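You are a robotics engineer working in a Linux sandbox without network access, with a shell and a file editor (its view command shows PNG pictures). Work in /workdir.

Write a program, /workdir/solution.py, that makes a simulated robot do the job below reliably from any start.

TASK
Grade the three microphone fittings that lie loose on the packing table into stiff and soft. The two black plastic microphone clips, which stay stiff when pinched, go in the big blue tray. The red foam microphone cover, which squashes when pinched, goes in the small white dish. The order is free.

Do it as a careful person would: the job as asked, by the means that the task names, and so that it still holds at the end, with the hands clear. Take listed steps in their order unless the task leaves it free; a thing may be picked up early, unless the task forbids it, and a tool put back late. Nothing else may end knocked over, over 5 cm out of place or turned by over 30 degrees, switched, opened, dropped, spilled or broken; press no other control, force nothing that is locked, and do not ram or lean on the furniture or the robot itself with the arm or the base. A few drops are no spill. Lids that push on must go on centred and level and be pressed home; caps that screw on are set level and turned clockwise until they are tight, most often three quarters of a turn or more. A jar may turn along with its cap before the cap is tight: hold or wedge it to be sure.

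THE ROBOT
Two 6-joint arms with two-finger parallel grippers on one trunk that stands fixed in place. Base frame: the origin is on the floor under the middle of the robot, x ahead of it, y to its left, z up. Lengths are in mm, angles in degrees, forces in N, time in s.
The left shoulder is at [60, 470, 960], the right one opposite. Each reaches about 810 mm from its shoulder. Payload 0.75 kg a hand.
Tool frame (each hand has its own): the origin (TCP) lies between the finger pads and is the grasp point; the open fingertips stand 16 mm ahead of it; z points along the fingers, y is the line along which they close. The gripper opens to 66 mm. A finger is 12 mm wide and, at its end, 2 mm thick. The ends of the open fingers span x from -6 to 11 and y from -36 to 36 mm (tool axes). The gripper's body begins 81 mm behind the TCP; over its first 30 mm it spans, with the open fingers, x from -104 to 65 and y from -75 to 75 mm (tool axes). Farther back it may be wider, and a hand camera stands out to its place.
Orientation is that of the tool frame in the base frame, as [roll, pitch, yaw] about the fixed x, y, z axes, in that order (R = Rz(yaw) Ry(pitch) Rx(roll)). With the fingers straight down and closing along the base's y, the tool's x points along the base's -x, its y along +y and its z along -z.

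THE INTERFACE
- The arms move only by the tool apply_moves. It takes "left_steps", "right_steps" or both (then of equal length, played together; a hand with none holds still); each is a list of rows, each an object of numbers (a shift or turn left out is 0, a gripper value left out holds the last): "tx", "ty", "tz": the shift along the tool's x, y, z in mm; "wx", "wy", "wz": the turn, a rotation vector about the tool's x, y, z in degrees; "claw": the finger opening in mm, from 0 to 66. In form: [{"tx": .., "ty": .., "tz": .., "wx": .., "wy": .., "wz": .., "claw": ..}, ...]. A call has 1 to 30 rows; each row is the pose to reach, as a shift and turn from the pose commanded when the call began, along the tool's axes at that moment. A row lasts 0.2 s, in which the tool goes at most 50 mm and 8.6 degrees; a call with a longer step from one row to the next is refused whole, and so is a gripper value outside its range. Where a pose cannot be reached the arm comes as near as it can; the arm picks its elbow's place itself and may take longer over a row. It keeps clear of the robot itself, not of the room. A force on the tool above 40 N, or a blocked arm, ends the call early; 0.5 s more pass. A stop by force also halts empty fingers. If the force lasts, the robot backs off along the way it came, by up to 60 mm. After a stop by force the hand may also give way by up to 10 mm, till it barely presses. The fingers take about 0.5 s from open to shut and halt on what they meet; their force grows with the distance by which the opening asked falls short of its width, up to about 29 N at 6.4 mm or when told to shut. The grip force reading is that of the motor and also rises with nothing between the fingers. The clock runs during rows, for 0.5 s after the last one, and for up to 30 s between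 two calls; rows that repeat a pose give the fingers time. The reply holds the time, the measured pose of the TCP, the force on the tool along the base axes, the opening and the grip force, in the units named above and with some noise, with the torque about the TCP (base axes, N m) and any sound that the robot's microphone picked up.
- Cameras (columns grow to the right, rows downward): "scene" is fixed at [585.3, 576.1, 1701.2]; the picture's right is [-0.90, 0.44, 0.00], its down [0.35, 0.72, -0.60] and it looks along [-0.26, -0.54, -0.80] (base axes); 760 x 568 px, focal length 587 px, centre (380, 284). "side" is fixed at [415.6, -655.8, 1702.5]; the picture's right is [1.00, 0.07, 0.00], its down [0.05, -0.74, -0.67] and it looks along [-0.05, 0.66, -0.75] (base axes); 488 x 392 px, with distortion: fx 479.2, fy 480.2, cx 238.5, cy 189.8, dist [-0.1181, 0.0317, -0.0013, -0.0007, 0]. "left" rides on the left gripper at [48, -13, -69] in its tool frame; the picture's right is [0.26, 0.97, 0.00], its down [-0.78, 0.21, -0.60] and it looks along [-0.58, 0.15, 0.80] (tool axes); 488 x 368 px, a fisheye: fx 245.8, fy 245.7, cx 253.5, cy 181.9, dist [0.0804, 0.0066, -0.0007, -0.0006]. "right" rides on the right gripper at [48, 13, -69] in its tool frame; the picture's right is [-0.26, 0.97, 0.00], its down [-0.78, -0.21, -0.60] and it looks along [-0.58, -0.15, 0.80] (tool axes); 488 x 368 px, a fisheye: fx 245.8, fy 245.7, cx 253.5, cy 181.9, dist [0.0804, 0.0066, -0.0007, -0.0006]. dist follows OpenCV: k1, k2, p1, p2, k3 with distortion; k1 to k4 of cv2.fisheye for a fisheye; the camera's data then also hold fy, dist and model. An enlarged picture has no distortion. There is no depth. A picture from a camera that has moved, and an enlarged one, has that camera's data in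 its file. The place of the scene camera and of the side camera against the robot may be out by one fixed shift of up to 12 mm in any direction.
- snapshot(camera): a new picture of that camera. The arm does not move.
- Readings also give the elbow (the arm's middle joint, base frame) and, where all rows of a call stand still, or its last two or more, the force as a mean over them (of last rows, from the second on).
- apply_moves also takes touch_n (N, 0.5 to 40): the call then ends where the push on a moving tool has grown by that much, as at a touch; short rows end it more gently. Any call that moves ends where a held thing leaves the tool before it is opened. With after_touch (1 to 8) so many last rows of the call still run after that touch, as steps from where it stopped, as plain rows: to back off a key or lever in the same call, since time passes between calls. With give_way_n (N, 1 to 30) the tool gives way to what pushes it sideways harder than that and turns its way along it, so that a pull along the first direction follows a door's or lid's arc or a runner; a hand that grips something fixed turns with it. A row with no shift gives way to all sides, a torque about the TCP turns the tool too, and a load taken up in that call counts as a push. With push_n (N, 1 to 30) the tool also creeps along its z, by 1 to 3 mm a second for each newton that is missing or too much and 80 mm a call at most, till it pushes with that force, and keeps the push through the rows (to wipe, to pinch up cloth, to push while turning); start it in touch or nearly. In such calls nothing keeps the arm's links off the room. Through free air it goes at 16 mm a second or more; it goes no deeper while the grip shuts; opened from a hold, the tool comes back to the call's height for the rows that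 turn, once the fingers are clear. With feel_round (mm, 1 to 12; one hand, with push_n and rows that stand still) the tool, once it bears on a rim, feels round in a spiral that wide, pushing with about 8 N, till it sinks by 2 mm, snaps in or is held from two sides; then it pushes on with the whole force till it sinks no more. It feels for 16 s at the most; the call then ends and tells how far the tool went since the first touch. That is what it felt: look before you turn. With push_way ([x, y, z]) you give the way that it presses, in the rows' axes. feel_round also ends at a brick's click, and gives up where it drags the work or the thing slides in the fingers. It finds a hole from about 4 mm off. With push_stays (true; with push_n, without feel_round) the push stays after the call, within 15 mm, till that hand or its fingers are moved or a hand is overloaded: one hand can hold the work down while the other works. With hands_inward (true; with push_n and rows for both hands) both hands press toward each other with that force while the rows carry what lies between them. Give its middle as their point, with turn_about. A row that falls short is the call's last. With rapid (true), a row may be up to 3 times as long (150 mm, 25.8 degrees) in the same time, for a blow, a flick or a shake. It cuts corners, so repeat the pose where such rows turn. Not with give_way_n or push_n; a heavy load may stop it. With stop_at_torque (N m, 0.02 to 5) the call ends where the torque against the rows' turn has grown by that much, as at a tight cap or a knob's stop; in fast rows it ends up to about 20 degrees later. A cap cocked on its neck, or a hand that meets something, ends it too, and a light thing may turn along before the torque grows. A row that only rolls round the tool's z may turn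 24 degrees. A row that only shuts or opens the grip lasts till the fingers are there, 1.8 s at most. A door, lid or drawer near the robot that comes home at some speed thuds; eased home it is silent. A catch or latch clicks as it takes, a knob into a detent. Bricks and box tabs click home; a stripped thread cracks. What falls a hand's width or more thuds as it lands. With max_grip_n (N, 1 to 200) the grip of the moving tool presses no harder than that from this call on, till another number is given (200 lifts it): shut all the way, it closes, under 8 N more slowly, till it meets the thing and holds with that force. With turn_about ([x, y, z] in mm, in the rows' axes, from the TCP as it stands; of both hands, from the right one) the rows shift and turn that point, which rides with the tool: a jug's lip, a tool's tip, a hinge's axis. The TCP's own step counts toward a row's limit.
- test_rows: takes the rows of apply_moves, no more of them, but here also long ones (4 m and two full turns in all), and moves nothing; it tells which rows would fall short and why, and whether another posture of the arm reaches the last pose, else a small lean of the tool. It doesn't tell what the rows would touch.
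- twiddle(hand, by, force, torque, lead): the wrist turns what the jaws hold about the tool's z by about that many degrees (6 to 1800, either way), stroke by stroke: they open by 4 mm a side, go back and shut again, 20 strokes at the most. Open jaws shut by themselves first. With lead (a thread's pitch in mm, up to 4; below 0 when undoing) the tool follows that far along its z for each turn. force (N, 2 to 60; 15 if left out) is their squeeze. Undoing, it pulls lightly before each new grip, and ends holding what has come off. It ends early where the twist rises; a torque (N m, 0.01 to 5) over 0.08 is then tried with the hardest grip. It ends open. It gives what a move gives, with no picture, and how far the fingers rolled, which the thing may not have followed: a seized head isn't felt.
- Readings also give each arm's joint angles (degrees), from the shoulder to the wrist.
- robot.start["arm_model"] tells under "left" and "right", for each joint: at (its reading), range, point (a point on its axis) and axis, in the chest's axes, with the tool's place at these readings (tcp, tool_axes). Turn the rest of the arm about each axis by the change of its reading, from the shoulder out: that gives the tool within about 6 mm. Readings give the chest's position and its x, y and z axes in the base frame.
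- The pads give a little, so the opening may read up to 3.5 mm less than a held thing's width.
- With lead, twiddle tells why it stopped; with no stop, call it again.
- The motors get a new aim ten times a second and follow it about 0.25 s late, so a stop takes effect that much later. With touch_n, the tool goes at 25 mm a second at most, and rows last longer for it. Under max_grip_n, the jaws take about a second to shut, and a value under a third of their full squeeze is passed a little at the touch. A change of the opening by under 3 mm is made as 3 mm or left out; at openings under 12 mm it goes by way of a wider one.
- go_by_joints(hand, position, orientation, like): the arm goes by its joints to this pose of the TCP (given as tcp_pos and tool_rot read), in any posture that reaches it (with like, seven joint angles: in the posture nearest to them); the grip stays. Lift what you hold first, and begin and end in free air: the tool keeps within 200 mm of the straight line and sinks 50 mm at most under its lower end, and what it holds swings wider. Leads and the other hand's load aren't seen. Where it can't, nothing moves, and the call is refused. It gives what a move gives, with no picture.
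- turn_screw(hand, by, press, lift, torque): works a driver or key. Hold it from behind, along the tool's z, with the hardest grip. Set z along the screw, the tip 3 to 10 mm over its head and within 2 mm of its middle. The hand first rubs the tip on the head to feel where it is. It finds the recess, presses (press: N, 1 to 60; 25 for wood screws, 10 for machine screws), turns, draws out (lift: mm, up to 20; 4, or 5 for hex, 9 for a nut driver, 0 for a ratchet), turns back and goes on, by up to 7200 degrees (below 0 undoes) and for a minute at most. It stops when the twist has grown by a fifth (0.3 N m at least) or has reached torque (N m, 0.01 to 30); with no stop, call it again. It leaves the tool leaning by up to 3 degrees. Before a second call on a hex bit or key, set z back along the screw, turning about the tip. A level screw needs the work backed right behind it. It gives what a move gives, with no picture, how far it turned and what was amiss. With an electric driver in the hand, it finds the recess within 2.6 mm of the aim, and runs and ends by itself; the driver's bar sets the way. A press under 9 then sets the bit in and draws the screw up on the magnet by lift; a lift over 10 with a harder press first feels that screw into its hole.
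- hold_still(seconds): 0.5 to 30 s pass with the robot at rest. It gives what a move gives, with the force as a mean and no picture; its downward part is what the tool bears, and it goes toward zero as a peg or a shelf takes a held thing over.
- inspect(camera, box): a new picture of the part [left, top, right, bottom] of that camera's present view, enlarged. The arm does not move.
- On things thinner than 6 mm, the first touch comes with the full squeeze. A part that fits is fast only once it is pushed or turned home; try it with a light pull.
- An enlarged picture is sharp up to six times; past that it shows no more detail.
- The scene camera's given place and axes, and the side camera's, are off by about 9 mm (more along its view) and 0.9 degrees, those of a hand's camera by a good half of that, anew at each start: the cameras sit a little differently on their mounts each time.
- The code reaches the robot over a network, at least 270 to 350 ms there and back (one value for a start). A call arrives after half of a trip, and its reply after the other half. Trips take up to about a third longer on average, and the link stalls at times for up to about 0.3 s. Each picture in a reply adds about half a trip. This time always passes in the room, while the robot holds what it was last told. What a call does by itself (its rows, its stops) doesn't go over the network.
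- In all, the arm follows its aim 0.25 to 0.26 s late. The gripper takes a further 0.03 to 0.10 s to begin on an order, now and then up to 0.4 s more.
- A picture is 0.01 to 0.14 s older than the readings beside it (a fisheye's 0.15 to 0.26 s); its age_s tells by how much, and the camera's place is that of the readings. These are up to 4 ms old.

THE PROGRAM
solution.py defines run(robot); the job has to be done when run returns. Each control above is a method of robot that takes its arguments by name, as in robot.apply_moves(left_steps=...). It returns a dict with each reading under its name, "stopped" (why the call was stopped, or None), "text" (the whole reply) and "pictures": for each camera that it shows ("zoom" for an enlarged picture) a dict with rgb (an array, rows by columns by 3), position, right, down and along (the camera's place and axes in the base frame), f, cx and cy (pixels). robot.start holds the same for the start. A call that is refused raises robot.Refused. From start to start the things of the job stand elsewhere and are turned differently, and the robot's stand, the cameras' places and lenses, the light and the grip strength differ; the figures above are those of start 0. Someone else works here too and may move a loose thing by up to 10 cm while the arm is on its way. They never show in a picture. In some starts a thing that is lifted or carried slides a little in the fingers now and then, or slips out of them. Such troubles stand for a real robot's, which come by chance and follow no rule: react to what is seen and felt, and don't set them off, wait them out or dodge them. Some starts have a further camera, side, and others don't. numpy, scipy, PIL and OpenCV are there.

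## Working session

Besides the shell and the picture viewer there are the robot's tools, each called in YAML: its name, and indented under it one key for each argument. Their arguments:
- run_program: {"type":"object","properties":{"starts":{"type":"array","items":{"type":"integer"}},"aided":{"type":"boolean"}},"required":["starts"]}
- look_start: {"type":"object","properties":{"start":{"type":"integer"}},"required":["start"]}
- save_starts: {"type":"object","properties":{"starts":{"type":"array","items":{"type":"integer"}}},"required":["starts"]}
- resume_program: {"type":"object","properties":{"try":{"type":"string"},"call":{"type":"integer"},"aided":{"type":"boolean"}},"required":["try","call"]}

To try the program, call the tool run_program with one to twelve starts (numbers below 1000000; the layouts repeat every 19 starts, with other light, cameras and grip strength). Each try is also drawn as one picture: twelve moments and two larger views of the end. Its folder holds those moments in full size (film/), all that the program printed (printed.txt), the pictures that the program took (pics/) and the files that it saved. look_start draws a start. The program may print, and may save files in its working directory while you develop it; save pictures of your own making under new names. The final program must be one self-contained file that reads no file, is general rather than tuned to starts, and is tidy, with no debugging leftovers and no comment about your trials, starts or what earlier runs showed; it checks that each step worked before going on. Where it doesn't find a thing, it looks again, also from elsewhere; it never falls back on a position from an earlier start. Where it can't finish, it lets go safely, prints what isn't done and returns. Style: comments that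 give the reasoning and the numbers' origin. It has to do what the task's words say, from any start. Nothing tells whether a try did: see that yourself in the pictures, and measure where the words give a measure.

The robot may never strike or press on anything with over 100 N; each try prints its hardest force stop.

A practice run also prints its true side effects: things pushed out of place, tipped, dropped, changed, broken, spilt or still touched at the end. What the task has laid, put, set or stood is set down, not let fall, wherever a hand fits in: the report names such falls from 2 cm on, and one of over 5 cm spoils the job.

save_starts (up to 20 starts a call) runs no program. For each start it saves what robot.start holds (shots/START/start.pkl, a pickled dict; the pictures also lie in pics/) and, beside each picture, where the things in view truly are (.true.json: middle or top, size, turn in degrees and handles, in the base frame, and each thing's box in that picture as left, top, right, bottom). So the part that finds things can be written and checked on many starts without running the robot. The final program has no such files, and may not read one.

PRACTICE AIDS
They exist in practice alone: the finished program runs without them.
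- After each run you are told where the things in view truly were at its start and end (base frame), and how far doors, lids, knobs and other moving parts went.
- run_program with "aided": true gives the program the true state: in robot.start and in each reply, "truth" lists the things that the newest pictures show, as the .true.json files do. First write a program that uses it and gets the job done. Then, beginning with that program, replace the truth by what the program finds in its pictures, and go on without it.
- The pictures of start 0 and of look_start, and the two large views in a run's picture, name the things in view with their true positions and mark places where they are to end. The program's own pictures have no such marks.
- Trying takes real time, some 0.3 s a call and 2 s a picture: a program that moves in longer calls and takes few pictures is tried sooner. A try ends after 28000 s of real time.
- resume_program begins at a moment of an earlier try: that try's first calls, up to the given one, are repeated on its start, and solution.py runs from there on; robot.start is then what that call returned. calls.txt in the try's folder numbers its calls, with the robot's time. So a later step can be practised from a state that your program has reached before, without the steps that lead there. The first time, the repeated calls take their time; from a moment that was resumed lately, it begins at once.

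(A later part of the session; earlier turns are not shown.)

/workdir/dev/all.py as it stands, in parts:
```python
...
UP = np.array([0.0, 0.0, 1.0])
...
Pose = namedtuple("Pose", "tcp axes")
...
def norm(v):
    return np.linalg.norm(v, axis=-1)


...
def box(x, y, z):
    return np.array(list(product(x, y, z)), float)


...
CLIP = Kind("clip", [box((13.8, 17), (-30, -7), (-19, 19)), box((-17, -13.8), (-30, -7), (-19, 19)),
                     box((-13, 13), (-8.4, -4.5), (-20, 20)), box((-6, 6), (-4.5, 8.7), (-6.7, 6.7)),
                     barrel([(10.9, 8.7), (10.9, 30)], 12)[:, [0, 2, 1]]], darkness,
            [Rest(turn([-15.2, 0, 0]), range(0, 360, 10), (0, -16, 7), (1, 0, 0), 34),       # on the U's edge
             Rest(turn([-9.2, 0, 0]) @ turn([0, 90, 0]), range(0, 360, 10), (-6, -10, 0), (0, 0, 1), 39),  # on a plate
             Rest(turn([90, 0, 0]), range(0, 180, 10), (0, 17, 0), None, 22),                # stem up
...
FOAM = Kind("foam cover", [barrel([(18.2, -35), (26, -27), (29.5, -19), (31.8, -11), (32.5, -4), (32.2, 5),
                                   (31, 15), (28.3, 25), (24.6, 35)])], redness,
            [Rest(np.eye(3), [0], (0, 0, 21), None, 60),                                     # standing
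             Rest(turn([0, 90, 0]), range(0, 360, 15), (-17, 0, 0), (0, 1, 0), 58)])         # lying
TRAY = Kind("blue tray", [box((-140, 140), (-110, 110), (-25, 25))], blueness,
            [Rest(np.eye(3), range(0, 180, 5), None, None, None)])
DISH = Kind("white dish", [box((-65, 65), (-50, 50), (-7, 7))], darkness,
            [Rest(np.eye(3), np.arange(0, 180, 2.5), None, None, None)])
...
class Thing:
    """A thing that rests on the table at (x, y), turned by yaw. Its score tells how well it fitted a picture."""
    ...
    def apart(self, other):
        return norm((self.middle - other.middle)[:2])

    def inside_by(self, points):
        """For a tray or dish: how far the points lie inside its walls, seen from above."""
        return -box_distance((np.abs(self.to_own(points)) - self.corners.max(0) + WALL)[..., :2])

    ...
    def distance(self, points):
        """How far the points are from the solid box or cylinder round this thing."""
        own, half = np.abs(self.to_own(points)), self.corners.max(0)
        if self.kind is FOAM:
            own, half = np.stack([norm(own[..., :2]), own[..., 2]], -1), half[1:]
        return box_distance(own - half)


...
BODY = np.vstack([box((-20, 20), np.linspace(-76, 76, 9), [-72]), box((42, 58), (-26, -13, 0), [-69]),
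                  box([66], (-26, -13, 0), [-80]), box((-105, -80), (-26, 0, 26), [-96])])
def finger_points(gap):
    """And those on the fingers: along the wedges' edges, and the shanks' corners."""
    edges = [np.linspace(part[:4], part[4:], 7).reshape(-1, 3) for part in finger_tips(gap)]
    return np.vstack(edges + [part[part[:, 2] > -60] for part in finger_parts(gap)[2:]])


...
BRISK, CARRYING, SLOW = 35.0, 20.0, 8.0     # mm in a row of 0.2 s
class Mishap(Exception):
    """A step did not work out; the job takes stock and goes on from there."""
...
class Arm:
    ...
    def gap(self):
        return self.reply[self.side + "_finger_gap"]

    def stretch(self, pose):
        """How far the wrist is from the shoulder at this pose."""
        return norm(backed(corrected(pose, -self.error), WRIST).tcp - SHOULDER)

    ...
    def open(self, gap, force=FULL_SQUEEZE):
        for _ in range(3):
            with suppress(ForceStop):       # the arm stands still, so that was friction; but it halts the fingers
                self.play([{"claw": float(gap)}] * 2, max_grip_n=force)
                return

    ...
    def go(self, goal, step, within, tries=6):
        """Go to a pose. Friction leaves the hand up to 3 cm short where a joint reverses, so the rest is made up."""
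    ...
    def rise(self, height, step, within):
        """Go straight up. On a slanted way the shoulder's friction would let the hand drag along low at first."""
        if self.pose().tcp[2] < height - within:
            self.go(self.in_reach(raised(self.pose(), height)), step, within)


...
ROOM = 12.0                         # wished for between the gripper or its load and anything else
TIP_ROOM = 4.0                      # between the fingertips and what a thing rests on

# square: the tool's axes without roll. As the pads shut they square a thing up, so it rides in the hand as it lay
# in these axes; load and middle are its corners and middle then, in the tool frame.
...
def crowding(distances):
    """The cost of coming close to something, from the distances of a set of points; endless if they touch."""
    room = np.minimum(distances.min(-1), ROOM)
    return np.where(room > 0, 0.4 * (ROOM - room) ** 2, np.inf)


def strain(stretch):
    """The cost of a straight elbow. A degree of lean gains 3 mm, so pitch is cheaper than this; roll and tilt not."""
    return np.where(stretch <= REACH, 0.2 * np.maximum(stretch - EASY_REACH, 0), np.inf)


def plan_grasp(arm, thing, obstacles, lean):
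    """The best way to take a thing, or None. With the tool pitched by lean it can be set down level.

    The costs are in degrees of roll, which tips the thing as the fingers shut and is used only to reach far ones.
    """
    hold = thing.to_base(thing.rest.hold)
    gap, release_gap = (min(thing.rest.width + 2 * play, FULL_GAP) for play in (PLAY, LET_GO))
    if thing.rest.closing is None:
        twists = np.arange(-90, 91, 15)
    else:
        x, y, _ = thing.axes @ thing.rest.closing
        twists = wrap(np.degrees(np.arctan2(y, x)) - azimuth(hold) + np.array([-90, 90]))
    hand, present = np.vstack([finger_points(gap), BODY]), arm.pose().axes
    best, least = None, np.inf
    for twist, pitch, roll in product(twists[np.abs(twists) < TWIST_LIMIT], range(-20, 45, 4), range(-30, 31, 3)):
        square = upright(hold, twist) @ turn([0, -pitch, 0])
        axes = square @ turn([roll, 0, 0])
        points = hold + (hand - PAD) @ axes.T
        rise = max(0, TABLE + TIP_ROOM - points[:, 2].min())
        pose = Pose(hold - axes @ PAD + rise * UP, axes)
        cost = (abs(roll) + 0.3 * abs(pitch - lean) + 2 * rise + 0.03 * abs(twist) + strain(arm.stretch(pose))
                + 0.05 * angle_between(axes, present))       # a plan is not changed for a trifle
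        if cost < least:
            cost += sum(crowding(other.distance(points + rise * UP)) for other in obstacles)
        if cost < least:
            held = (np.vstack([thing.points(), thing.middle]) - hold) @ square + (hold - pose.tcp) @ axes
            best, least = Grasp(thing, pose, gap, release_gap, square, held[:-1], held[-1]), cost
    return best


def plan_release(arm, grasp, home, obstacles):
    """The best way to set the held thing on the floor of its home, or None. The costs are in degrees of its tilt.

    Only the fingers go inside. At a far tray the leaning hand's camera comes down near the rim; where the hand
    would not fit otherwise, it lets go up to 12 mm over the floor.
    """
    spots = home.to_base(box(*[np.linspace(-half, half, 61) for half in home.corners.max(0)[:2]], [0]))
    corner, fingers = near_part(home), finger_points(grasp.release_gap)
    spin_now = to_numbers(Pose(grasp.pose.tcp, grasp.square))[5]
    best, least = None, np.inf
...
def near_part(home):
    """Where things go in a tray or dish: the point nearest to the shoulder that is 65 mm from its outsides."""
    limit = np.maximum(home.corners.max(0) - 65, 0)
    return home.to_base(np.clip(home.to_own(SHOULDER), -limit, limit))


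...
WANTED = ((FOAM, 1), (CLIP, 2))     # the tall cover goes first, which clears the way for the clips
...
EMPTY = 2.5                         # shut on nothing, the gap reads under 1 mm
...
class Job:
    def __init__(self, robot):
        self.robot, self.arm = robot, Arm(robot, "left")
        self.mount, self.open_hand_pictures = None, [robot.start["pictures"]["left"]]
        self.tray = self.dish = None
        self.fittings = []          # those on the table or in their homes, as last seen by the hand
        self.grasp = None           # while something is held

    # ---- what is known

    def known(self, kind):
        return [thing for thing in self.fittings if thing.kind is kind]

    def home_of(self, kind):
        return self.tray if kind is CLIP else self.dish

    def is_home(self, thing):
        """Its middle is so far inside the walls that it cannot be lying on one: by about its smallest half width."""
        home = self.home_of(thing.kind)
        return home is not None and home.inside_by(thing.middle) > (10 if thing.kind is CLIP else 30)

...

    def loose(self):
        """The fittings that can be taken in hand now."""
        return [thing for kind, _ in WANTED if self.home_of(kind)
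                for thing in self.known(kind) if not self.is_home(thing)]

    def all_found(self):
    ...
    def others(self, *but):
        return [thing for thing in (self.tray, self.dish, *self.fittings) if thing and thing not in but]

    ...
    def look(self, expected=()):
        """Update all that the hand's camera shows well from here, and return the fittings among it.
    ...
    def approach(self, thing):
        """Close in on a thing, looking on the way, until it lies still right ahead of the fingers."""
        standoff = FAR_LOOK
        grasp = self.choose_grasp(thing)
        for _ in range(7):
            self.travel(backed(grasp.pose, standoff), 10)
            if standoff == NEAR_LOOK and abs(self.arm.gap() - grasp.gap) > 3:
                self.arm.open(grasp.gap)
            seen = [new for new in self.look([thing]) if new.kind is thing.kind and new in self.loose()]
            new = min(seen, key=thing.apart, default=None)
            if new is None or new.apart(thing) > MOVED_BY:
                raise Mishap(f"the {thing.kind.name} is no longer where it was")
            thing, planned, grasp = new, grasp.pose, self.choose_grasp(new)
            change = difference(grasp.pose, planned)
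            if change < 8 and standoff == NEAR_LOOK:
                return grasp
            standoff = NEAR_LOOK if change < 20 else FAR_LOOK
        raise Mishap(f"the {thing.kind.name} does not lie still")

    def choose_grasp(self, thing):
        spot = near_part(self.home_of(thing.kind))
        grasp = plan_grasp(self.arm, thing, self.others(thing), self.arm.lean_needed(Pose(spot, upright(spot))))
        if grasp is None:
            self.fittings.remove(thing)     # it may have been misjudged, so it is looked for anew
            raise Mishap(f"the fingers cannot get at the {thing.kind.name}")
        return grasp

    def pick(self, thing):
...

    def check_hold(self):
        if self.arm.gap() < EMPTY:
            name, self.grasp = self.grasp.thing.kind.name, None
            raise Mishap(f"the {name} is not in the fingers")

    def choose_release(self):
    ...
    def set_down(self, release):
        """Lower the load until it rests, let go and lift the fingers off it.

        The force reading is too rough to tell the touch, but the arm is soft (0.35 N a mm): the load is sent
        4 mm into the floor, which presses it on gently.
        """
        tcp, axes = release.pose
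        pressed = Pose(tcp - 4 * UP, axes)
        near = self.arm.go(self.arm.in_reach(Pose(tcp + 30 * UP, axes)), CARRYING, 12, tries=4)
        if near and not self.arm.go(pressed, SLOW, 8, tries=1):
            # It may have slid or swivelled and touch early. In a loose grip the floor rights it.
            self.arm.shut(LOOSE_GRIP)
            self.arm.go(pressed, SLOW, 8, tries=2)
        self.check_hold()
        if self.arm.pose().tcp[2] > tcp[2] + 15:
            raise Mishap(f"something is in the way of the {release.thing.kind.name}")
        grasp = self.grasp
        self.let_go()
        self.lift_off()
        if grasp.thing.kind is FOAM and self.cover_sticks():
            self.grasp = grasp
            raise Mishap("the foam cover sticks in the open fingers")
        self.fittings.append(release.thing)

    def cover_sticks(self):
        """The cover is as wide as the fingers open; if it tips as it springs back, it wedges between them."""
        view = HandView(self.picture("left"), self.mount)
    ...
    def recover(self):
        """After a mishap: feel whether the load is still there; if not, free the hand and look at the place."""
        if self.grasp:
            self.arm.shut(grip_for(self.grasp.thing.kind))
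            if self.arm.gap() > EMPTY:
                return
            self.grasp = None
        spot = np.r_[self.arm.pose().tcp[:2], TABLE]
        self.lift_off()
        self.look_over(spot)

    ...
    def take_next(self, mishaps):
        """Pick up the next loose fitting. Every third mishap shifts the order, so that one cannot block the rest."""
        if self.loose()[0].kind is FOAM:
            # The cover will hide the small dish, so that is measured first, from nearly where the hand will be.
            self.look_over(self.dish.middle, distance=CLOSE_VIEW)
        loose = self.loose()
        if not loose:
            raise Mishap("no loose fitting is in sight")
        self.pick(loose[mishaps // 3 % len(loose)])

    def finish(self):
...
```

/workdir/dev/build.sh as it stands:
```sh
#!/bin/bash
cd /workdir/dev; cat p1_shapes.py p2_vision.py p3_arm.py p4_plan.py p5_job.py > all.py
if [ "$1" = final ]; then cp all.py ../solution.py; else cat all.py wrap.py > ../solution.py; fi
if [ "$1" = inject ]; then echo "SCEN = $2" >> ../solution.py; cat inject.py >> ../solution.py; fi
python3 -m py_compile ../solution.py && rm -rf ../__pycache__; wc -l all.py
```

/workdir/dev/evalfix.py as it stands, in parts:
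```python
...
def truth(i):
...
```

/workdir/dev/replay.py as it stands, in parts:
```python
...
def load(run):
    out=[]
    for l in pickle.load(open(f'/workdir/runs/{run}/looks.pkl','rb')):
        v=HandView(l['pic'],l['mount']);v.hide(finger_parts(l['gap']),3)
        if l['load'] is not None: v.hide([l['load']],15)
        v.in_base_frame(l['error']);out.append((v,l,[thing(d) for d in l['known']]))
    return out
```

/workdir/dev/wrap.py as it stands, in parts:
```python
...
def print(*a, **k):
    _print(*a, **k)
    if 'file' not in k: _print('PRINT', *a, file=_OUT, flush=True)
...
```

View /tmp/a.png

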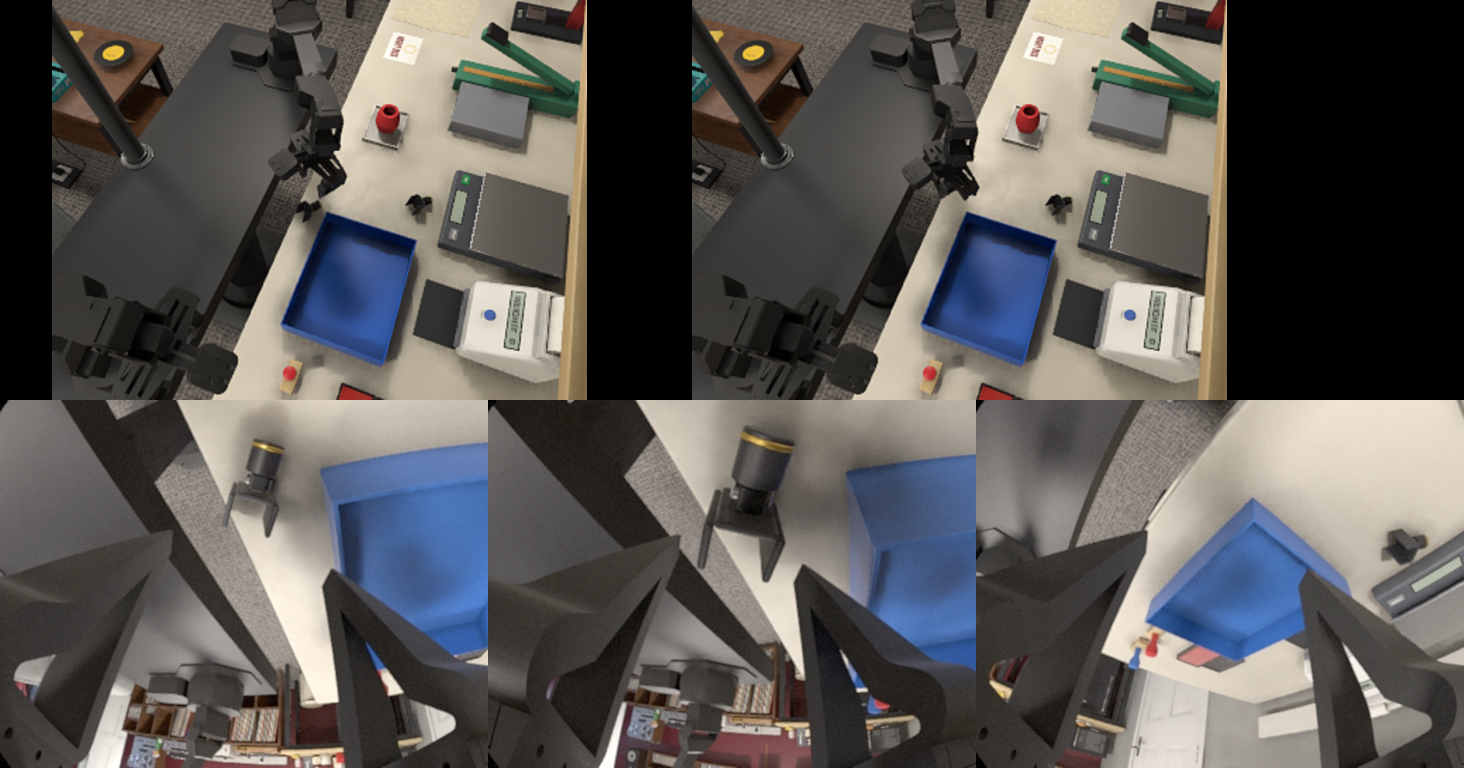

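```bash
cd /workdir; cat > solution.py <<'E'
from PIL import Image
def run(robot):
    s = robot.start
    print({k: v for k, v in s.items() if k.startswith("left") or k in ("stopped", "time_s") or "sound" in k})
    print([l for l in s["text"].split("\n") if "sound" in l.lower() or "stop" in l.lower()])
    for cam in ("left", "side"):
        r = robot.snapshot(camera=cam)
        print(cam, [(t["name"], t.get("centre"), t.get("yaw"), t.get("tilt")) for t in r.get("truth", []) if "clip" in t["name"]])
        Image.fromarray(r["pictures"][cam]["rgb"]).save("probe_%s.png" % cam)
E
```

```text
(no output)
```

resume_program:
  try: "019_start685719"
  call: 47
  aided: true

```text
start 685719: the program ran to its end; ended at 105 s after 2 calls; force stops 0; side effects: clip was dropped, not set down; picture: runs/021_start685719/film.png
truly, at the start (base frame, mm): microphone clip middle [315.0, -12.0, 878.0], turned -34.0 degrees; outgoing mail tray top [470.0, -160.0, 863.0], turned 90.0 degrees; microphone clip middle [567.0, 96.0, 878.0], turned -44.0 degrees; foam windscreen middle [420.0, 170.0, 895.0]; pick dish top [420.0, 310.0, 863.0], turned 90.0 degrees; pick dish middle [420.0, 310.0, 867.0], turned 90.0 degrees; outgoing mail tray middle [470.0, -160.0, 885.0], turned 90.0 degrees; rubber stamp middle [415.0, -380.0, 896.0], turned -90.0 degrees; postal scale power key middle [657.0, 190.0, 893.0], slid to -0.0 (shut 0.0, open 3.0); postal scale tare key middle [657.0, 30.0, 893.0], slid to -0.0 (shut 0.0, open 3.0)
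truly, at the end (base frame, mm): microphone clip middle [184.0, 0.0, 60.0], turned -114.0 degrees; outgoing mail tray top [470.0, -160.0, 863.0], turned 90.0 degrees; microphone clip middle [567.0, 96.0, 878.0], turned -44.0 degrees; foam windscreen middle [421.0, 309.0, 898.0]; pick dish top [420.0, 310.0, 863.0], turned 90.0 degrees; outgoing mail tray middle [470.0, -160.0, 885.0], turned 90.0 degrees; rubber stamp middle [415.0, -480.0, 896.0], turned -90.0 degrees; rubber stamp middle [415.0, -380.0, 896.0], turned -90.0 degrees; postal scale tare key middle [657.0, 30.0, 893.0], slid to -0.0 (shut 0.0, open 3.0); pick dish middle [420.0, 310.0, 867.0], turned 90.0 degrees; ink pad middle [585.0, -410.0, 868.0], turned -90.0 degrees; postal scale power key middle [657.0, 190.0, 893.0], slid to -0.0 (shut 0.0, open 3.0)
truly, parts that move: postal scale power key slides from 0 (shut) to 3 (open) mm: -0 at the start, -0 to -0 on the way, -0 at the end; postal scale tare key slides from 0 (shut) to 3 (open) mm: -0 at the start, -0 to -0 on the way, -0 at the end; sealer timer knob turns from 0 (shut) to 270 (open) degrees: 0 at the start, 0 to 0 on the way, 0 at the end; sealer arm turns from 0 (shut) to 22 (open) degrees: -0 at the start, -0 to -0 on the way, -0 at the end; postage print key slides from 0 (shut) to 3 (open) mm: -0 at the start, -0 to -0 on the way, -0 at the end; scale pan slides from 0 (shut) to 10 (open) mm: 0.6 at the start, 0.6 to 0.6 on the way, 0.6 at the end
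{'stopped': None, 'time_s': 104.0, 'left_tcp_pos': [307.6, -27.7, 960.5], 'left_tool_rot': [-176.8, 16.9, 59.4], 'left_wrist_force': [-0.2, -0.6, -0.4], 'left_mean force': [-0.18, -0.73, -0.08], 'left_moment': [-0.08, -0.18, 0.06], 'left_finger_gap': 0.0, 'left_gripper_force': 25.5, 'left_joint angles': [57.7, 39.5, 0.0, 51.0, 16.5, 84.9, -64.3], 'left_elbow': [186.0, 270.2, 1154.1], "left joints allow a turn about the tool's z of": [110.0, -240.0]}
[]
left [('microphone clip', [184.0, 0.0, 60.0], -115.0, 90), ('microphone clip', [567.0, 96.0, 878.0], -44.0, 15)]
side [('microphone clip', [184.0, 0.0, 60.0], -112.0, 90), ('microphone clip', [567.0, 96.0, 878.0], -44.0, 15)]
```

resume_program:
  try: "019_start685719"
  call: 48
  aided: true

```text
start 685719: the program ran to its end; ended at 107 s after 2 calls; force stops 0; side effects: clip was dropped, not set down; picture: runs/022_start685719/film.png
truly, at the start (base frame, mm): microphone clip middle [315.0, -12.0, 878.0], turned -34.0 degrees; outgoing mail tray top [470.0, -160.0, 863.0], turned 90.0 degrees; microphone clip middle [567.0, 96.0, 878.0], turned -44.0 degrees; foam windscreen middle [420.0, 170.0, 895.0]; pick dish top [420.0, 310.0, 863.0], turned 90.0 degrees; pick dish middle [420.0, 310.0, 867.0], turned 90.0 degrees; outgoing mail tray middle [470.0, -160.0, 885.0], turned 90.0 degrees; rubber stamp middle [415.0, -380.0, 896.0], turned -90.0 degrees; postal scale power key middle [657.0, 190.0, 893.0], slid to -0.0 (shut 0.0, open 3.0); postal scale tare key middle [657.0, 30.0, 893.0], slid to -0.0 (shut 0.0, open 3.0)
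truly, at the end (base frame, mm): microphone clip middle [184.0, 0.0, 60.0], turned -117.0 degrees; outgoing mail tray top [470.0, -160.0, 863.0], turned 90.0 degrees; microphone clip middle [567.0, 96.0, 878.0], turned -44.0 degrees; foam windscreen middle [421.0, 309.0, 898.0]; pick dish top [420.0, 310.0, 863.0], turned 90.0 degrees; outgoing mail tray middle [470.0, -160.0, 885.0], turned 90.0 degrees; rubber stamp middle [415.0, -480.0, 896.0], turned -90.0 degrees; rubber stamp middle [415.0, -380.0, 896.0], turned -90.0 degrees; postal scale tare key middle [657.0, 30.0, 893.0], slid to -0.0 (shut 0.0, open 3.0); pick dish middle [420.0, 310.0, 867.0], turned 90.0 degrees; ink pad middle [585.0, -410.0, 868.0], turned -90.0 degrees; postal scale power key middle [657.0, 190.0, 893.0], slid to -0.0 (shut 0.0, open 3.0)
truly, parts that move: postal scale power key slides from 0 (shut) to 3 (open) mm: -0 at the start, -0 to -0 on the way, -0 at the end; postal scale tare key slides from 0 (shut) to 3 (open) mm: -0 at the start, -0 to -0 on the way, -0 at the end
{'stopped': None, 'time_s': 105.2, 'left_tcp_pos': [306.8, -26.9, 974.0], 'left_tool_rot': [-177.6, 17.5, 59.0], 'left_wrist_force': [-0.1, -1.1, -7.8], 'left_moment': [-0.22, -0.29, 0.1], 'left_finger_gap': 0.0, 'left_gripper_force': 25.5, 'left_joint angles': [57.7, 38.2, 0.0, 50.8, 16.7, 85.4, -64.3], 'left_elbow': [184.0, 274.0, 1158.9], "left joints allow a turn about the tool's z of": [110.0, -240.0]}
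[]
left [('microphone clip', [184.0, 0.0, 60.0], -114.0, 90), ('microphone clip', [567.0, 96.0, 878.0], -44.0, 15)]
side [('microphone clip', [184.0, 0.0, 60.0], -119.0, 90), ('microphone clip', [567.0, 96.0, 878.0], -44.0, 15)]
```

resume_program:
  try: "019_start685719"
  call: 45
  aided: true

```text
start 685719: the program ran to its end; ended at 101 s after 2 calls; force stops 0; side effects: clip is still touched; picture: runs/023_start685719/film.png
truly, at the start (base frame, mm): microphone clip middle [315.0, -12.0, 878.0], turned -34.0 degrees; outgoing mail tray top [470.0, -160.0, 863.0], turned 90.0 degrees; microphone clip middle [567.0, 96.0, 878.0], turned -44.0 degrees; foam windscreen middle [420.0, 170.0, 895.0]; pick dish top [420.0, 310.0, 863.0], turned 90.0 degrees; pick dish middle [420.0, 310.0, 867.0], turned 90.0 degrees; outgoing mail tray middle [470.0, -160.0, 885.0], turned 90.0 degrees; rubber stamp middle [415.0, -380.0, 896.0], turned -90.0 degrees; postal scale power key middle [657.0, 190.0, 893.0], slid to -0.0 (shut 0.0, open 3.0); postal scale tare key middle [657.0, 30.0, 893.0], slid to -0.0 (shut 0.0, open 3.0)
truly, at the end (base frame, mm): microphone clip middle [317.0, -13.0, 878.0], turned -32.0 degrees; outgoing mail tray top [470.0, -160.0, 863.0], turned 90.0 degrees; microphone clip middle [567.0, 96.0, 878.0], turned -44.0 degrees; foam windscreen middle [421.0, 309.0, 898.0]; pick dish top [420.0, 310.0, 863.0], turned 90.0 degrees; outgoing mail tray middle [470.0, -160.0, 885.0], turned 90.0 degrees; rubber stamp middle [415.0, -480.0, 896.0], turned -90.0 degrees; rubber stamp middle [415.0, -380.0, 896.0], turned -90.0 degrees; postal scale tare key middle [657.0, 30.0, 893.0], slid to -0.0 (shut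 0.0, open 3.0); pick dish middle [420.0, 310.0, 867.0], turned 90.0 degrees; ink pad middle [585.0, -410.0, 868.0], turned -90.0 degrees; postal scale power key middle [657.0, 190.0, 893.0], slid to -0.0 (shut 0.0, open 3.0)
truly, parts that move: postal scale power key slides from 0 (shut) to 3 (open) mm: -0 at the start, -0 to -0 on the way, -0 at the end; postal scale tare key slides from 0 (shut) to 3 (open) mm: -0 at the start, -0 to -0 on the way, -0 at the end; sealer timer knob turns from 0 (shut) to 270 (open) degrees: 0 at the start, 0 to 0 on the way, 0 at the end; sealer arm turns from 0 (shut) to 22 (open) degrees: -0 at the start, -0 to -0 on the way, -0 at the end; postage print key slides from 0 (shut) to 3 (open) mm: -0 at the start, -0 to -0 on the way, -0 at the end; scale pan slides from 0 (shut) to 10 (open) mm: 0.6 at the start, 0.6 to 0.6 on the way, 0.6 at the end
{'stopped': None, 'time_s': 99.7, 'left_tcp_pos': [307.6, -28.1, 901.1], 'left_tool_rot': [-178.6, 17.8, 58.8], 'left_wrist_force': [-5.4, 9.3, 1.0], 'left_mean force': [-5.79, 10.19, 1.32], 'left_moment': [0.02, -0.13, -0.02], 'left_finger_gap': 32.9, 'left_gripper_force': 32.6, 'left_joint angles': [57.7, 39.6, 0.0, 62.4, 17.3, 72.0, -68.2], 'left_elbow': [187.0, 270.2, 1153.1], "left joints allow a turn about the tool's z of": [100.0, -240.0]}
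[]
left [('microphone clip', [317.0, -13.0, 878.0], -32.0, 15), ('microphone clip', [567.0, 96.0, 878.0], -44.0, 15)]
side [('microphone clip', [317.0, -13.0, 878.0], -32.0, 15), ('microphone clip', [567.0, 96.0, 878.0], -44.0, 15)]
```

resume_program:
  try: "019_start685719"
  call: 46
  aided: true

```text
start 685719: the program ran to its end; ended at 103 s after 2 calls; force stops 0; side effects: clip is still touched; picture: runs/024_start685719/film.png
truly, at the start (base frame, mm): microphone clip middle [315.0, -12.0, 878.0], turned -34.0 degrees; outgoing mail tray top [470.0, -160.0, 863.0], turned 90.0 degrees; microphone clip middle [567.0, 96.0, 878.0], turned -44.0 degrees; foam windscreen middle [420.0, 170.0, 895.0]; pick dish top [420.0, 310.0, 863.0], turned 90.0 degrees; pick dish middle [420.0, 310.0, 867.0], turned 90.0 degrees; outgoing mail tray middle [470.0, -160.0, 885.0], turned 90.0 degrees; rubber stamp middle [415.0, -380.0, 896.0], turned -90.0 degrees; postal scale power key middle [657.0, 190.0, 893.0], slid to -0.0 (shut 0.0, open 3.0); postal scale tare key middle [657.0, 30.0, 893.0], slid to -0.0 (shut 0.0, open 3.0)
truly, at the end (base frame, mm): microphone clip middle [317.0, -13.0, 940.0], turned -32.0 degrees; outgoing mail tray top [470.0, -160.0, 863.0], turned 90.0 degrees; microphone clip middle [567.0, 96.0, 878.0], turned -44.0 degrees; foam windscreen middle [421.0, 309.0, 898.0]; pick dish top [420.0, 310.0, 863.0], turned 90.0 degrees; outgoing mail tray middle [470.0, -160.0, 885.0], turned 90.0 degrees; rubber stamp middle [415.0, -480.0, 896.0], turned -90.0 degrees; rubber stamp middle [415.0, -380.0, 896.0], turned -90.0 degrees; postal scale tare key middle [657.0, 30.0, 893.0], slid to -0.0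 (shut 0.0, open 3.0); pick dish middle [420.0, 310.0, 867.0], turned 90.0 degrees; ink pad middle [585.0, -410.0, 868.0], turned -90.0 degrees; postal scale power key middle [657.0, 190.0, 893.0], slid to -0.0 (shut 0.0, open 3.0)
truly, parts that move: postal scale power key slides from 0 (shut) to 3 (open) mm: -0 at the start, -0 to -0 on the way, -0 at the end; postal scale tare key slides from 0 (shut) to 3 (open) mm: -0 at the start, -0 to -0 on the way, -0 at the end
{'stopped': None, 'time_s': 101.9, 'left_tcp_pos': [307.4, -28.1, 962.1], 'left_tool_rot': [-176.8, 17.1, 59.3], 'left_wrist_force': [-2.9, 4.8, -7.9], 'left_moment': [-0.31, -0.09, 0.06], 'left_finger_gap': 32.9, 'left_gripper_force': 32.6, 'left_joint angles': [57.7, 39.5, 0.0, 50.7, 16.7, 85.1, -64.3], 'left_elbow': [187.0, 270.0, 1153.9], "left joints allow a turn about the tool's z of": [110.0, -240.0]}
[]
left [('microphone clip', [317.0, -13.0, 940.0], -32.0, 14), ('microphone clip', [567.0, 96.0, 878.0], -44.0, 15)]
side [('microphone clip', [317.0, -13.0, 940.0], -32.0, 14), ('microphone clip', [567.0, 96.0, 878.0], -44.0, 15)]
```

```bash
cd /workdir/runs; python3 - <<'E'
from PIL import Image
import numpy as np
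W=Image.new('RGB',(976,368+392))
for i,r in enumerate(['023_start685719','024_start685719']):
    for j,c in enumerate(['left','side']):
        a=np.array(Image.open(f'{r}/probe_{c}.png').convert('RGB'))/255.
        W.paste(Image.fromarray((255*a**.65).astype(np.uint8)),(i*488,j*368))
W.save('/tmp/a.png')
E
grep -l "left the tool" */printed.txt; grep -c "Trying again" 0{10,15,17,19}_*/printed.txt | grep -v ":0"
```

```text
019_start685719/printed.txt
010_start121/printed.txt:1
015_start1000/printed.txt:1
015_start1006/printed.txt:1
015_start1018/printed.txt:22
019_start685719/printed.txt:1
```

View /tmp/a.png

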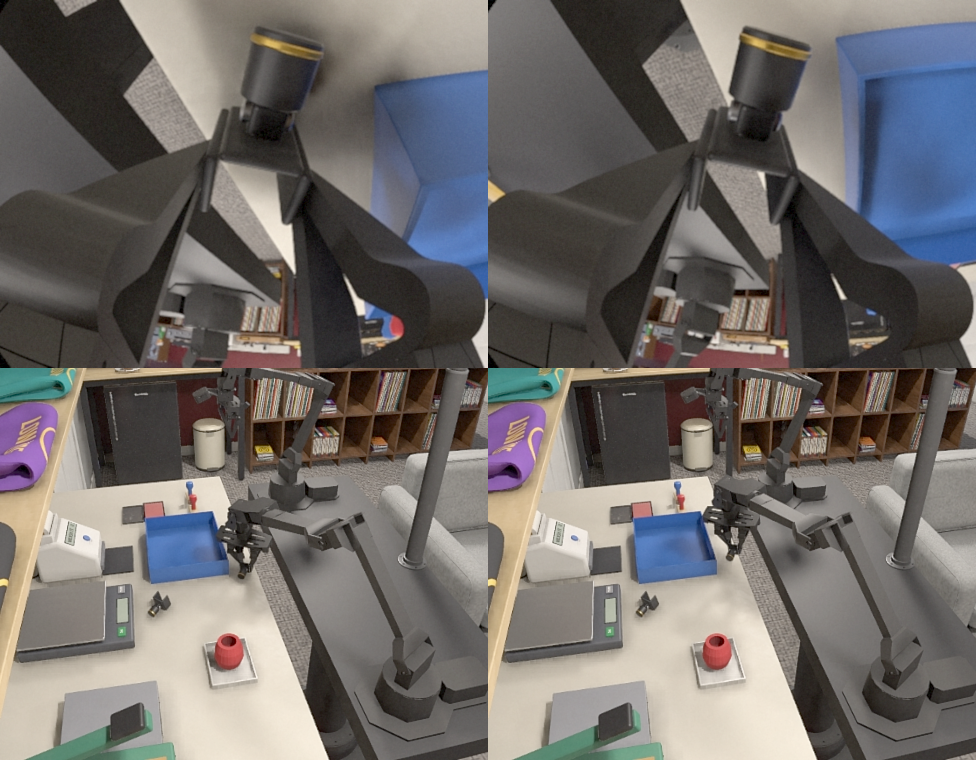

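```bash
cd /workdir/dev; cat inject.py; ls; ls ../shots | wc -l; sed -n 1,60p evalplan.py
```

```text
# ======== fault injection for testing the recovery (not part of the final program)
_I = dict(rng=None, todo=None)
_init = Job.__init__
def _i(self, robot):
    _init(self, robot)
    _I['rng'] = np.random.default_rng(int(abs(robot.start['pictures']['scene']['position'][0]) * 10))
    _I['todo'] = list(SCEN)
Job.__init__ = _i
def _take(name):
    if name in _I['todo']:
        _I['todo'].remove(name); print('INJECT', name); return True
def _off(lo=50, hi=100):
    a = _I['rng'].uniform(0, 6.28); return _I['rng'].uniform(lo, hi) * np.array([np.cos(a), np.sin(a)])
_carry = Job.carry
def _c(self, goal):
    if _take('drop ' + self.grasp.thing.kind.name[:4]):
        a, b = to_numbers(self.arm.pose()), to_numbers(goal)
        _carry(self, from_numbers(a + (b - a) * _I['rng'].uniform(0.0, 0.7)))
        self.arm.open(66); self.arm.shut(grip_for(self.grasp.thing.kind)); _P('   empty gap', self.arm.gap())
        raise Mishap('it fell')
    _carry(self, goal)
Job.carry = _c
_approach = Job.approach
def _a(self, thing):
    if _take('move ' + thing.kind.name[:4]):
        self.fittings.remove(thing); thing = thing.moved(*_off(), 40); self.fittings.append(thing)
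    g = _approach(self, thing)
    if _take('late ' + thing.kind.name[:4]):
        self.fittings.remove(g.thing); t = g.thing.moved(*_off(70, 100)); self.fittings.append(t)
        g = self.choose_grasp(t); self.travel(backed(g.pose, 40), 10)
    return g
Job.approach = _a
_place = Job.place
def _pl(self):
    if self.grasp.thing.kind is FOAM and _take('move dish'): self.dish = self.dish.moved(*_off(30, 100))
    if self.grasp.thing.kind is CLIP and _take('move tray'): self.tray = self.tray.moved(*_off(30, 100))
    _place(self)
Job.place = _pl
_fh = Job.follow_home
def _f(self):
    if not _take('blind'): _fh(self)
Job.follow_home = _f
all.py
bak015
bak019
brief.py
build.sh
dbg1.py
dbg2.py
dbg3.py
dbg4.py
dbg5.py
dbg6.py
dbg7.py
dbg8.py
evalclip.py
evaldish.py
evalfix.py
evalhand.py
evalplan.py
exp_head.py
final019.py
fing.py
fitdims.py
fitfing.py
fric.py
fstat.py
geo.py
grip.py
inject.py
lay.py
mont.py
moved.py
p1_shapes.py
p2_vision.py
p3_arm.py
p4_plan.py
p5_job.py
poseerr.py
replay.py
showev.py
showfit.py
showl.py
t1.py
wrap.py
39
import pickle,json,glob,sys,time
exec(open(sys.argv[1] if len(sys.argv)>1 else 'all.py').read());exec('def truth'+open('evalfix.py').read().split("def truth")[1].split("if __name__")[0])
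from multiprocessing import Pool
class R: pass
def room_left(p, obs): return min([o.distance(p).min() for o in obs] + [ROOM])
if 'gripper_points' not in dir(): gripper_points=lambda gap:np.vstack([finger_points(gap),BODY])
def one(a):
    i,order,shift=a
    T=truth(i);r=R();r.start=pickle.load(open(f'../shots/{i}/start.pkl','rb'));j=Job(r)
    mk=lambda k,t:Thing(k,k.rests[0],*t['centre'][:2],t.get('yaw',0))
    j.tray,j.dish=mk(TRAY,T['tray'][0]).moved(*shift),mk(DISH,T['dish'][0]);j.fittings=[mk(FOAM,T['foam'][0])]+[mk(CLIP,t) for t in T['clip'][:2]][::order]
    o=[];t0=time.time();j.put_back=lambda:None
    for t in list(j.fittings):
        try: g=j.choose_grasp(t);j.fittings.remove(t);j.grasp=g;rel=j.choose_release()
        except Mishap as m: o.append(str(m));continue
        rg=room_left(g.pose.tcp+gripper_points(g.gap)@g.pose.axes.T,j.others());P=rel.pose.tcp+gripper_points(g.release_gap)@rel.pose.axes.T;h=j.home_of(t.kind);rr=h.wall_distance(P).min();ro=room_left(np.vstack([P,rel.thing.points()]),j.others(h))
        n=to_numbers(g.pose);m=to_numbers(rel.pose)
        o.append('l%2.0f r%3.0f rm%2.0f D%3.0f > (%3.0f,%4.0f) l%2.0f t%2.0f D%3.0f w%2.0f o%2.0f i%2.0f h%2.0f'%(norm(n[3:5]),turn_vector(g.square.T@g.pose.axes)[0],rg,j.arm.stretch(g.pose),m[0],m[1],norm(m[3:5]),np.degrees(np.arccos(min(1,(rel.pose.axes@g.square.T)[2,2]))),j.arm.stretch(rel.pose),rr,ro,h.inside_by(rel.thing.points()).min(),(rel.pose.tcp+g.load@rel.pose.axes.T)[:,2].min()-863))
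        j.fittings.append(rel.thing);j.grasp=None
    return '%2d %2d '%(i,order)+' | '.join(o[1:])+' %.0fs'%(time.time()-t0)
if __name__=='__main__':
    jobs=[(i,o,(0,0)) for i in range(19) for o in (1,-1)] if len(sys.argv)<3 else [(i,o,s) for i in (7,11,15) for s in ((0,-100),(70,-70),(100,0),(35,-35)) for o in (1,-1)]
    for l in Pool(4).map(one,jobs): print(l)
```

```bash
cd /workdir; python3 - <<'E'
import json,glob,os
seen={}
for d in sorted(glob.glob('shots/*'),key=lambda s:int(s.split('/')[-1])):
    s=int(d.split('/')[-1])
    if s%19 in seen: continue
    T={}
    for f in glob.glob(d+'/pics/*.true.json'):
        j=json.load(open(f))
        for t in (j if isinstance(j,list) else j.get('things',j)):
            if isinstance(t,dict) and 'centre' in t: T[(t['name'],tuple(t['centre']))]=t
    tray=[c for (n,c) in T if 'tray' in n]
    clips=[(c[:2],T[(n,c)].get('yaw')) for (n,c) in T if 'clip' in n]
    seen[s%19]=(s,tray[:1],clips)
for k in sorted(seen): print(k,seen[k])
E
```

```text
0 (0, [(470.0, -110.0, 885.0)], [((358.0, 135.0), 39.0), ((468.0, 144.0), 103.0)])
1 (1, [], [((435.0, 179.0), -120.0), ((568.0, 240.0), -107.0)])
2 (2, [(470.0, -110.0, 885.0)], [((363.0, 122.0), 163.0), ((515.0, 178.0), 119.0)])
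3 (3, [(470.0, -110.0, 885.0)], [((391.0, 131.0), -129.0), ((506.0, 188.0), 159.0)])
4 (4, [(470.0, -160.0, 885.0)], [((381.0, 61.0), -96.0), ((590.0, 138.0), 169.0)])
5 (5, [(470.0, -160.0, 885.0)], [((465.0, 65.0), 80.0), ((547.0, 111.0), 113.0)])
6 (6, [(520.0, -110.0, 885.0)], [((355.0, 101.0), 40.0), ((584.0, 157.0), -97.0)])
7 (7, [(520.0, -160.0, 885.0)], [((446.0, 75.0), 110.0), ((595.0, 109.0), -38.0)])
8 (8, [], [((325.0, 88.0), -135.0), ((539.0, 244.0), -70.0)])
9 (9, [(470.0, -160.0, 885.0)], [((315.0, -12.0), -34.0), ((567.0, 96.0), -44.0)])
10 (10, [(470.0, -160.0, 885.0)], [((328.0, 127.0), -12.0), ((571.0, 115.0), 90.0)])
11 (11, [(520.0, -160.0, 885.0)], [((442.0, 98.0), -73.0), ((574.0, 46.0), 3.0)])
12 (12, [(470.0, -110.0, 885.0)], [((414.0, 137.0), -95.0), ((505.0, 168.0), -49.0)])
13 (13, [(470.0, -160.0, 885.0)], [((486.0, 74.0), -131.0), ((564.0, 174.0), -85.0)])
14 (14, [(470.0, -110.0, 885.0)], [((312.0, 139.0), -62.0), ((483.0, 233.0), 171.0)])
15 (15, [(470.0, -160.0, 885.0)], [((368.0, 43.0), 28.0), ((500.0, 41.0), -50.0)])
16 (16, [(470.0, -110.0, 885.0)], [((445.0, 77.0), -62.0), ((536.0, 82.0), -108.0)])
17 (17, [(470.0, -110.0, 885.0)], [((405.0, 120.0), 95.0), ((592.0, 154.0), 172.0)])
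18 (18, [(470.0, -110.0, 885.0)], [((380.0, 104.0), -134.0), ((576.0, 242.0), -45.0)])
```

```bash
cd /workdir/dev; python3 - <<'E'
def sub(path, old, new):
    s = open(path).read()
    assert s.count(old) == 1, (path, old, s.count(old))
    open(path, 'w').write(s.replace(old, new))

# ---- planning
sub('p4_plan.py', '''TIP_ROOM = 4.0                      # between the fingertips and what a thing rests on
''', '''TIP_ROOM = 4.0                      # between the fingertips and what a thing rests on
LOW_LIFT = 20.0                     # just more than the hand dips on a level way
''')
sub('p4_plan.py', '''    hand, present = np.vstack([finger_points(gap), BODY]), arm.pose().axes
    best, least = None, np.inf
''', '''    hand, present = np.vstack([finger_points(gap), BODY]), arm.pose().axes
    around = [other for other in obstacles if other.kind in (TRAY, DISH) and other.inside_by(thing.middle) > 0]
    checks = [(other.distance, slice(-len(BODY) if other in around else 0, None)) for other in obstacles]
    checks += [(other.wall_distance, slice(None)) for other in around]      # only the fingers go inside
    best, least = None, np.inf
''')
sub('p4_plan.py', '''            cost += sum(crowding(other.distance(points + rise * UP)) for other in obstacles)
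''', '''            cost += sum(crowding(distance(points[part] + rise * UP)) for distance, part in checks)
''')
sub('p4_plan.py', '''def plan_release(arm, grasp, home, obstacles):
''', '''def plan_way_in(arm, grasp, depth, obstacles):
    """A pose to which the held thing can go low over the table, so that it gets as far in as depth (along x).

    None if there is no clear way or it gains under 4 cm. The costs are in mm short of that depth.
    """
    start = Pose(grasp.pose.tcp + LOW_LIFT * UP, grasp.pose.axes)
    points = grasp.pose.tcp + np.vstack([grasp.load, finger_points(grasp.release_gap), BODY]) @ start.axes.T
    short = depth - grasp.thing.middle[0]
    best, least = None, short - 30
    for shift in box(range(20, 141, 20), range(-140, 141, 20), [0]):
        pose = Pose(start.tcp + shift, start.axes)
        cost = abs(short - shift[0]) + 0.2 * norm(shift) + strain(arm.stretch(pose))
        if cost < least:            # friction bends the way by a centimetre, so twice the usual room is wished for
            way = np.vstack([points + share * shift for share in np.linspace(0.2, 1, 9)])
            cost += sum(crowding(other.distance(way) / 2) for other in obstacles)
        if cost < least:
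            best, least = pose, cost
    return best


def plan_release(arm, grasp, home, obstacles):
''')

# ---- job
sub('p5_job.py', '''        self.grasp = None           # while something is held
''', '''        self.grasp = None           # while something is held
        self.settled = []           # the fittings as the hand has set them down
        self.fell = False           # whether one has slipped out of the fingers
''')
sub('p5_job.py', '''    def loose(self):
        """The fittings that can be taken in hand now."""
        return [thing for kind, _ in WANTED if self.home_of(kind)
                for thing in self.known(kind) if not self.is_home(thing)]
''', '''    def has_fallen(self, thing):
        return self.fell and all(thing.apart(other) > 25 for other in self.settled)

    def loose(self):
        """The fittings to be taken in hand. One that has fallen into its home is yet to be set down properly."""
        return [thing for kind, _ in WANTED if self.home_of(kind)
                for thing in self.known(kind) if not self.is_home(thing) or self.has_fallen(thing)]
''')
sub('p5_job.py', '''            seen = [new for new in self.look([thing]) if new.kind is thing.kind and new in self.loose()]
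''', '''            seen = [new for new in self.look([thing])
                    if new in self.known(thing.kind) and self.is_home(new) == self.is_home(thing)]
''')
sub('p5_job.py', '''    def check_hold(self):
        if self.arm.gap() < EMPTY:
            name, self.grasp = self.grasp.thing.kind.name, None
            raise Mishap(f"the {name} is not in the fingers")
''', '''    def holds(self):
        if self.arm.gap() < EMPTY:
            self.grasp, self.fell = None, True
        return self.grasp is not None

    def check_hold(self):
        if not self.holds():
            raise Mishap("the fitting is no longer in the fingers")

    def bring_in(self):
        """A thing nearer to the robot than its home may be at the table's edge. It is not held high over the floor."""
        depth = near_part(self.home_of(self.grasp.thing.kind))[0]
        pose = plan_way_in(self.arm, self.grasp, depth, self.others())
        if pose:
            self.arm.rise(pose.tcp[2], CARRYING, 8)
            self.arm.go(pose, CARRYING, 25, tries=2)
''')
sub('p5_job.py', '''        self.fittings.append(release.thing)

''', '''        self.fittings.append(release.thing)
        self.settled.append(release.thing)

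''')
sub('p5_job.py', '''            if self.arm.gap() > EMPTY:
                return
            self.grasp = None
''', '''            if self.holds():
                return
''')
sub('p5_job.py', '''        self.pick(loose[mishaps // 3 % len(loose)])
''', '''        thing = loose[mishaps // 3 % len(loose)]
        if self.is_home(thing):     # it is in the right place after all, so one try has to do
            self.settled.append(thing)
        self.pick(thing)
        self.bring_in()
''')
E
./build.sh; cat > evalway.py <<'E'
import pickle,json,glob,sys,time
exec(open('all.py').read());exec('def truth'+open('evalfix.py').read().split("def truth")[1].split("if __name__")[0])
from multiprocessing import Pool
class R: pass
def one(a):
    i,order=a
    T=truth(i);r=R();r.start=pickle.load(open(f'../shots/{i}/start.pkl','rb'));j=Job(r)
    mk=lambda k,t:Thing(k,k.rests[0],*t['centre'][:2],t.get('yaw',0))
    j.tray,j.dish=mk(TRAY,T['tray'][0]),mk(DISH,T['dish'][0]);j.fittings=[mk(FOAM,T['foam'][0])]+[mk(CLIP,t) for t in T['clip'][:2]][::order]
    o=[];j.put_back=lambda:None
    for t in list(j.fittings):
        g=j.choose_grasp(t);j.fittings.remove(t);j.grasp=g;rel=j.choose_release()
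        t0=time.time();p=plan_way_in(j.arm,g,near_part(j.home_of(t.kind))[0],j.others());dt=time.time()-t0
        edge=j.tray.middle[0]-180
        if p is None: o.append('e%3.0f -'%(t.middle[0]-edge))
        else:
            sh=p.tcp-g.pose.tcp;sh[2]=0;pts=g.pose.tcp+np.vstack([g.load,finger_points(g.release_gap),BODY])@g.pose.axes.T
            way=np.vstack([pts+s*sh for s in np.linspace(0,1,21)])
            o.append('e%3.0f shift %s room %.0f D%.0f %.1fs'%(t.middle[0]-edge,sh[:2].round(),min(x.distance(way).min() for x in j.others()),j.arm.stretch(p),dt))
        j.fittings.append(rel.thing);j.grasp=None
    return '%2d %2d '%(i,order)+' | '.join(o)
if __name__=='__main__':
    for l in Pool(4).map(one,[(i,o) for i in range(19) for o in (1,-1)]):
        if 'shift' in l or l[3:5]==' 1': print(l)
E
python3 evalway.py
```

```text
1298 all.py
 0  1 e130 - | e 68 shift [ 60. 100.] room 20 D403 0.0s | e178 -
 0 -1 e130 - | e178 - | e 68 shift [60.  0.] room 66 D459 0.0s
 1  1 e130 - | e145 - | e278 -
 2  1 e130 - | e 73 shift [60.  0.] room 31 D494 0.0s | e225 -
 2 -1 e130 - | e225 - | e 73 shift [60.  0.] room 60 D494 0.0s
 3  1 e130 - | e101 - | e216 -
 4  1 e130 - | e 91 shift [40.  0.] room 40 D480 0.0s | e300 -
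 4 -1 e130 - | e300 - | e 91 shift [40.  0.] room 40 D480 0.0s
 5  1 e130 - | e175 - | e257 -
 6  1 e130 - | e 15 shift [120.   0.] room 34 D493 0.0s | e244 -
 6 -1 e130 - | e244 - | e 15 shift [120.   0.] room 34 D493 0.0s
 7  1 e130 - | e106 - | e255 -
 8  1 e130 - | e 35 shift [100.   0.] room 30 D469 0.0s | e249 -
 8 -1 e130 - | e249 - | e 35 shift [100.   0.] room 30 D469 0.0s
 9  1 e130 - | e 25 shift [100. 140.] room 5 D523 0.0s | e277 -
 9 -1 e130 - | e277 - | e 25 shift [100. 140.] room 5 D523 0.0s
10  1 e130 - | e 38 shift [100.   0.] room 59 D477 0.0s | e281 -
10 -1 e130 - | e281 - | e 38 shift [100.   0.] room 59 D477 0.0s
11  1 e130 - | e102 - | e234 -
12  1 e130 - | e124 - | e215 -
13  1 e130 - | e196 - | e274 -
14  1 e130 - | e 22 shift [120.   0.] room 43 D498 0.0s | e193 -
14 -1 e130 - | e193 - | e 22 shift [120.   0.] room 45 D498 0.0s
15  1 e130 - | e 78 shift [60. 40.] room 25 D461 0.0s | e210 -
15 -1 e130 - | e210 - | e 78 shift [60.  0.] room 25 D488 0.0s
16  1 e130 - | e155 - | e246 -
17  1 e130 - | e115 - | e302 -
18  1 e130 - | e 90 shift [40.  0.] room 46 D455 0.0s | e286 -
18 -1 e130 - | e286 - | e 90 shift [40.  0.] room 46 D455 0.0s
```

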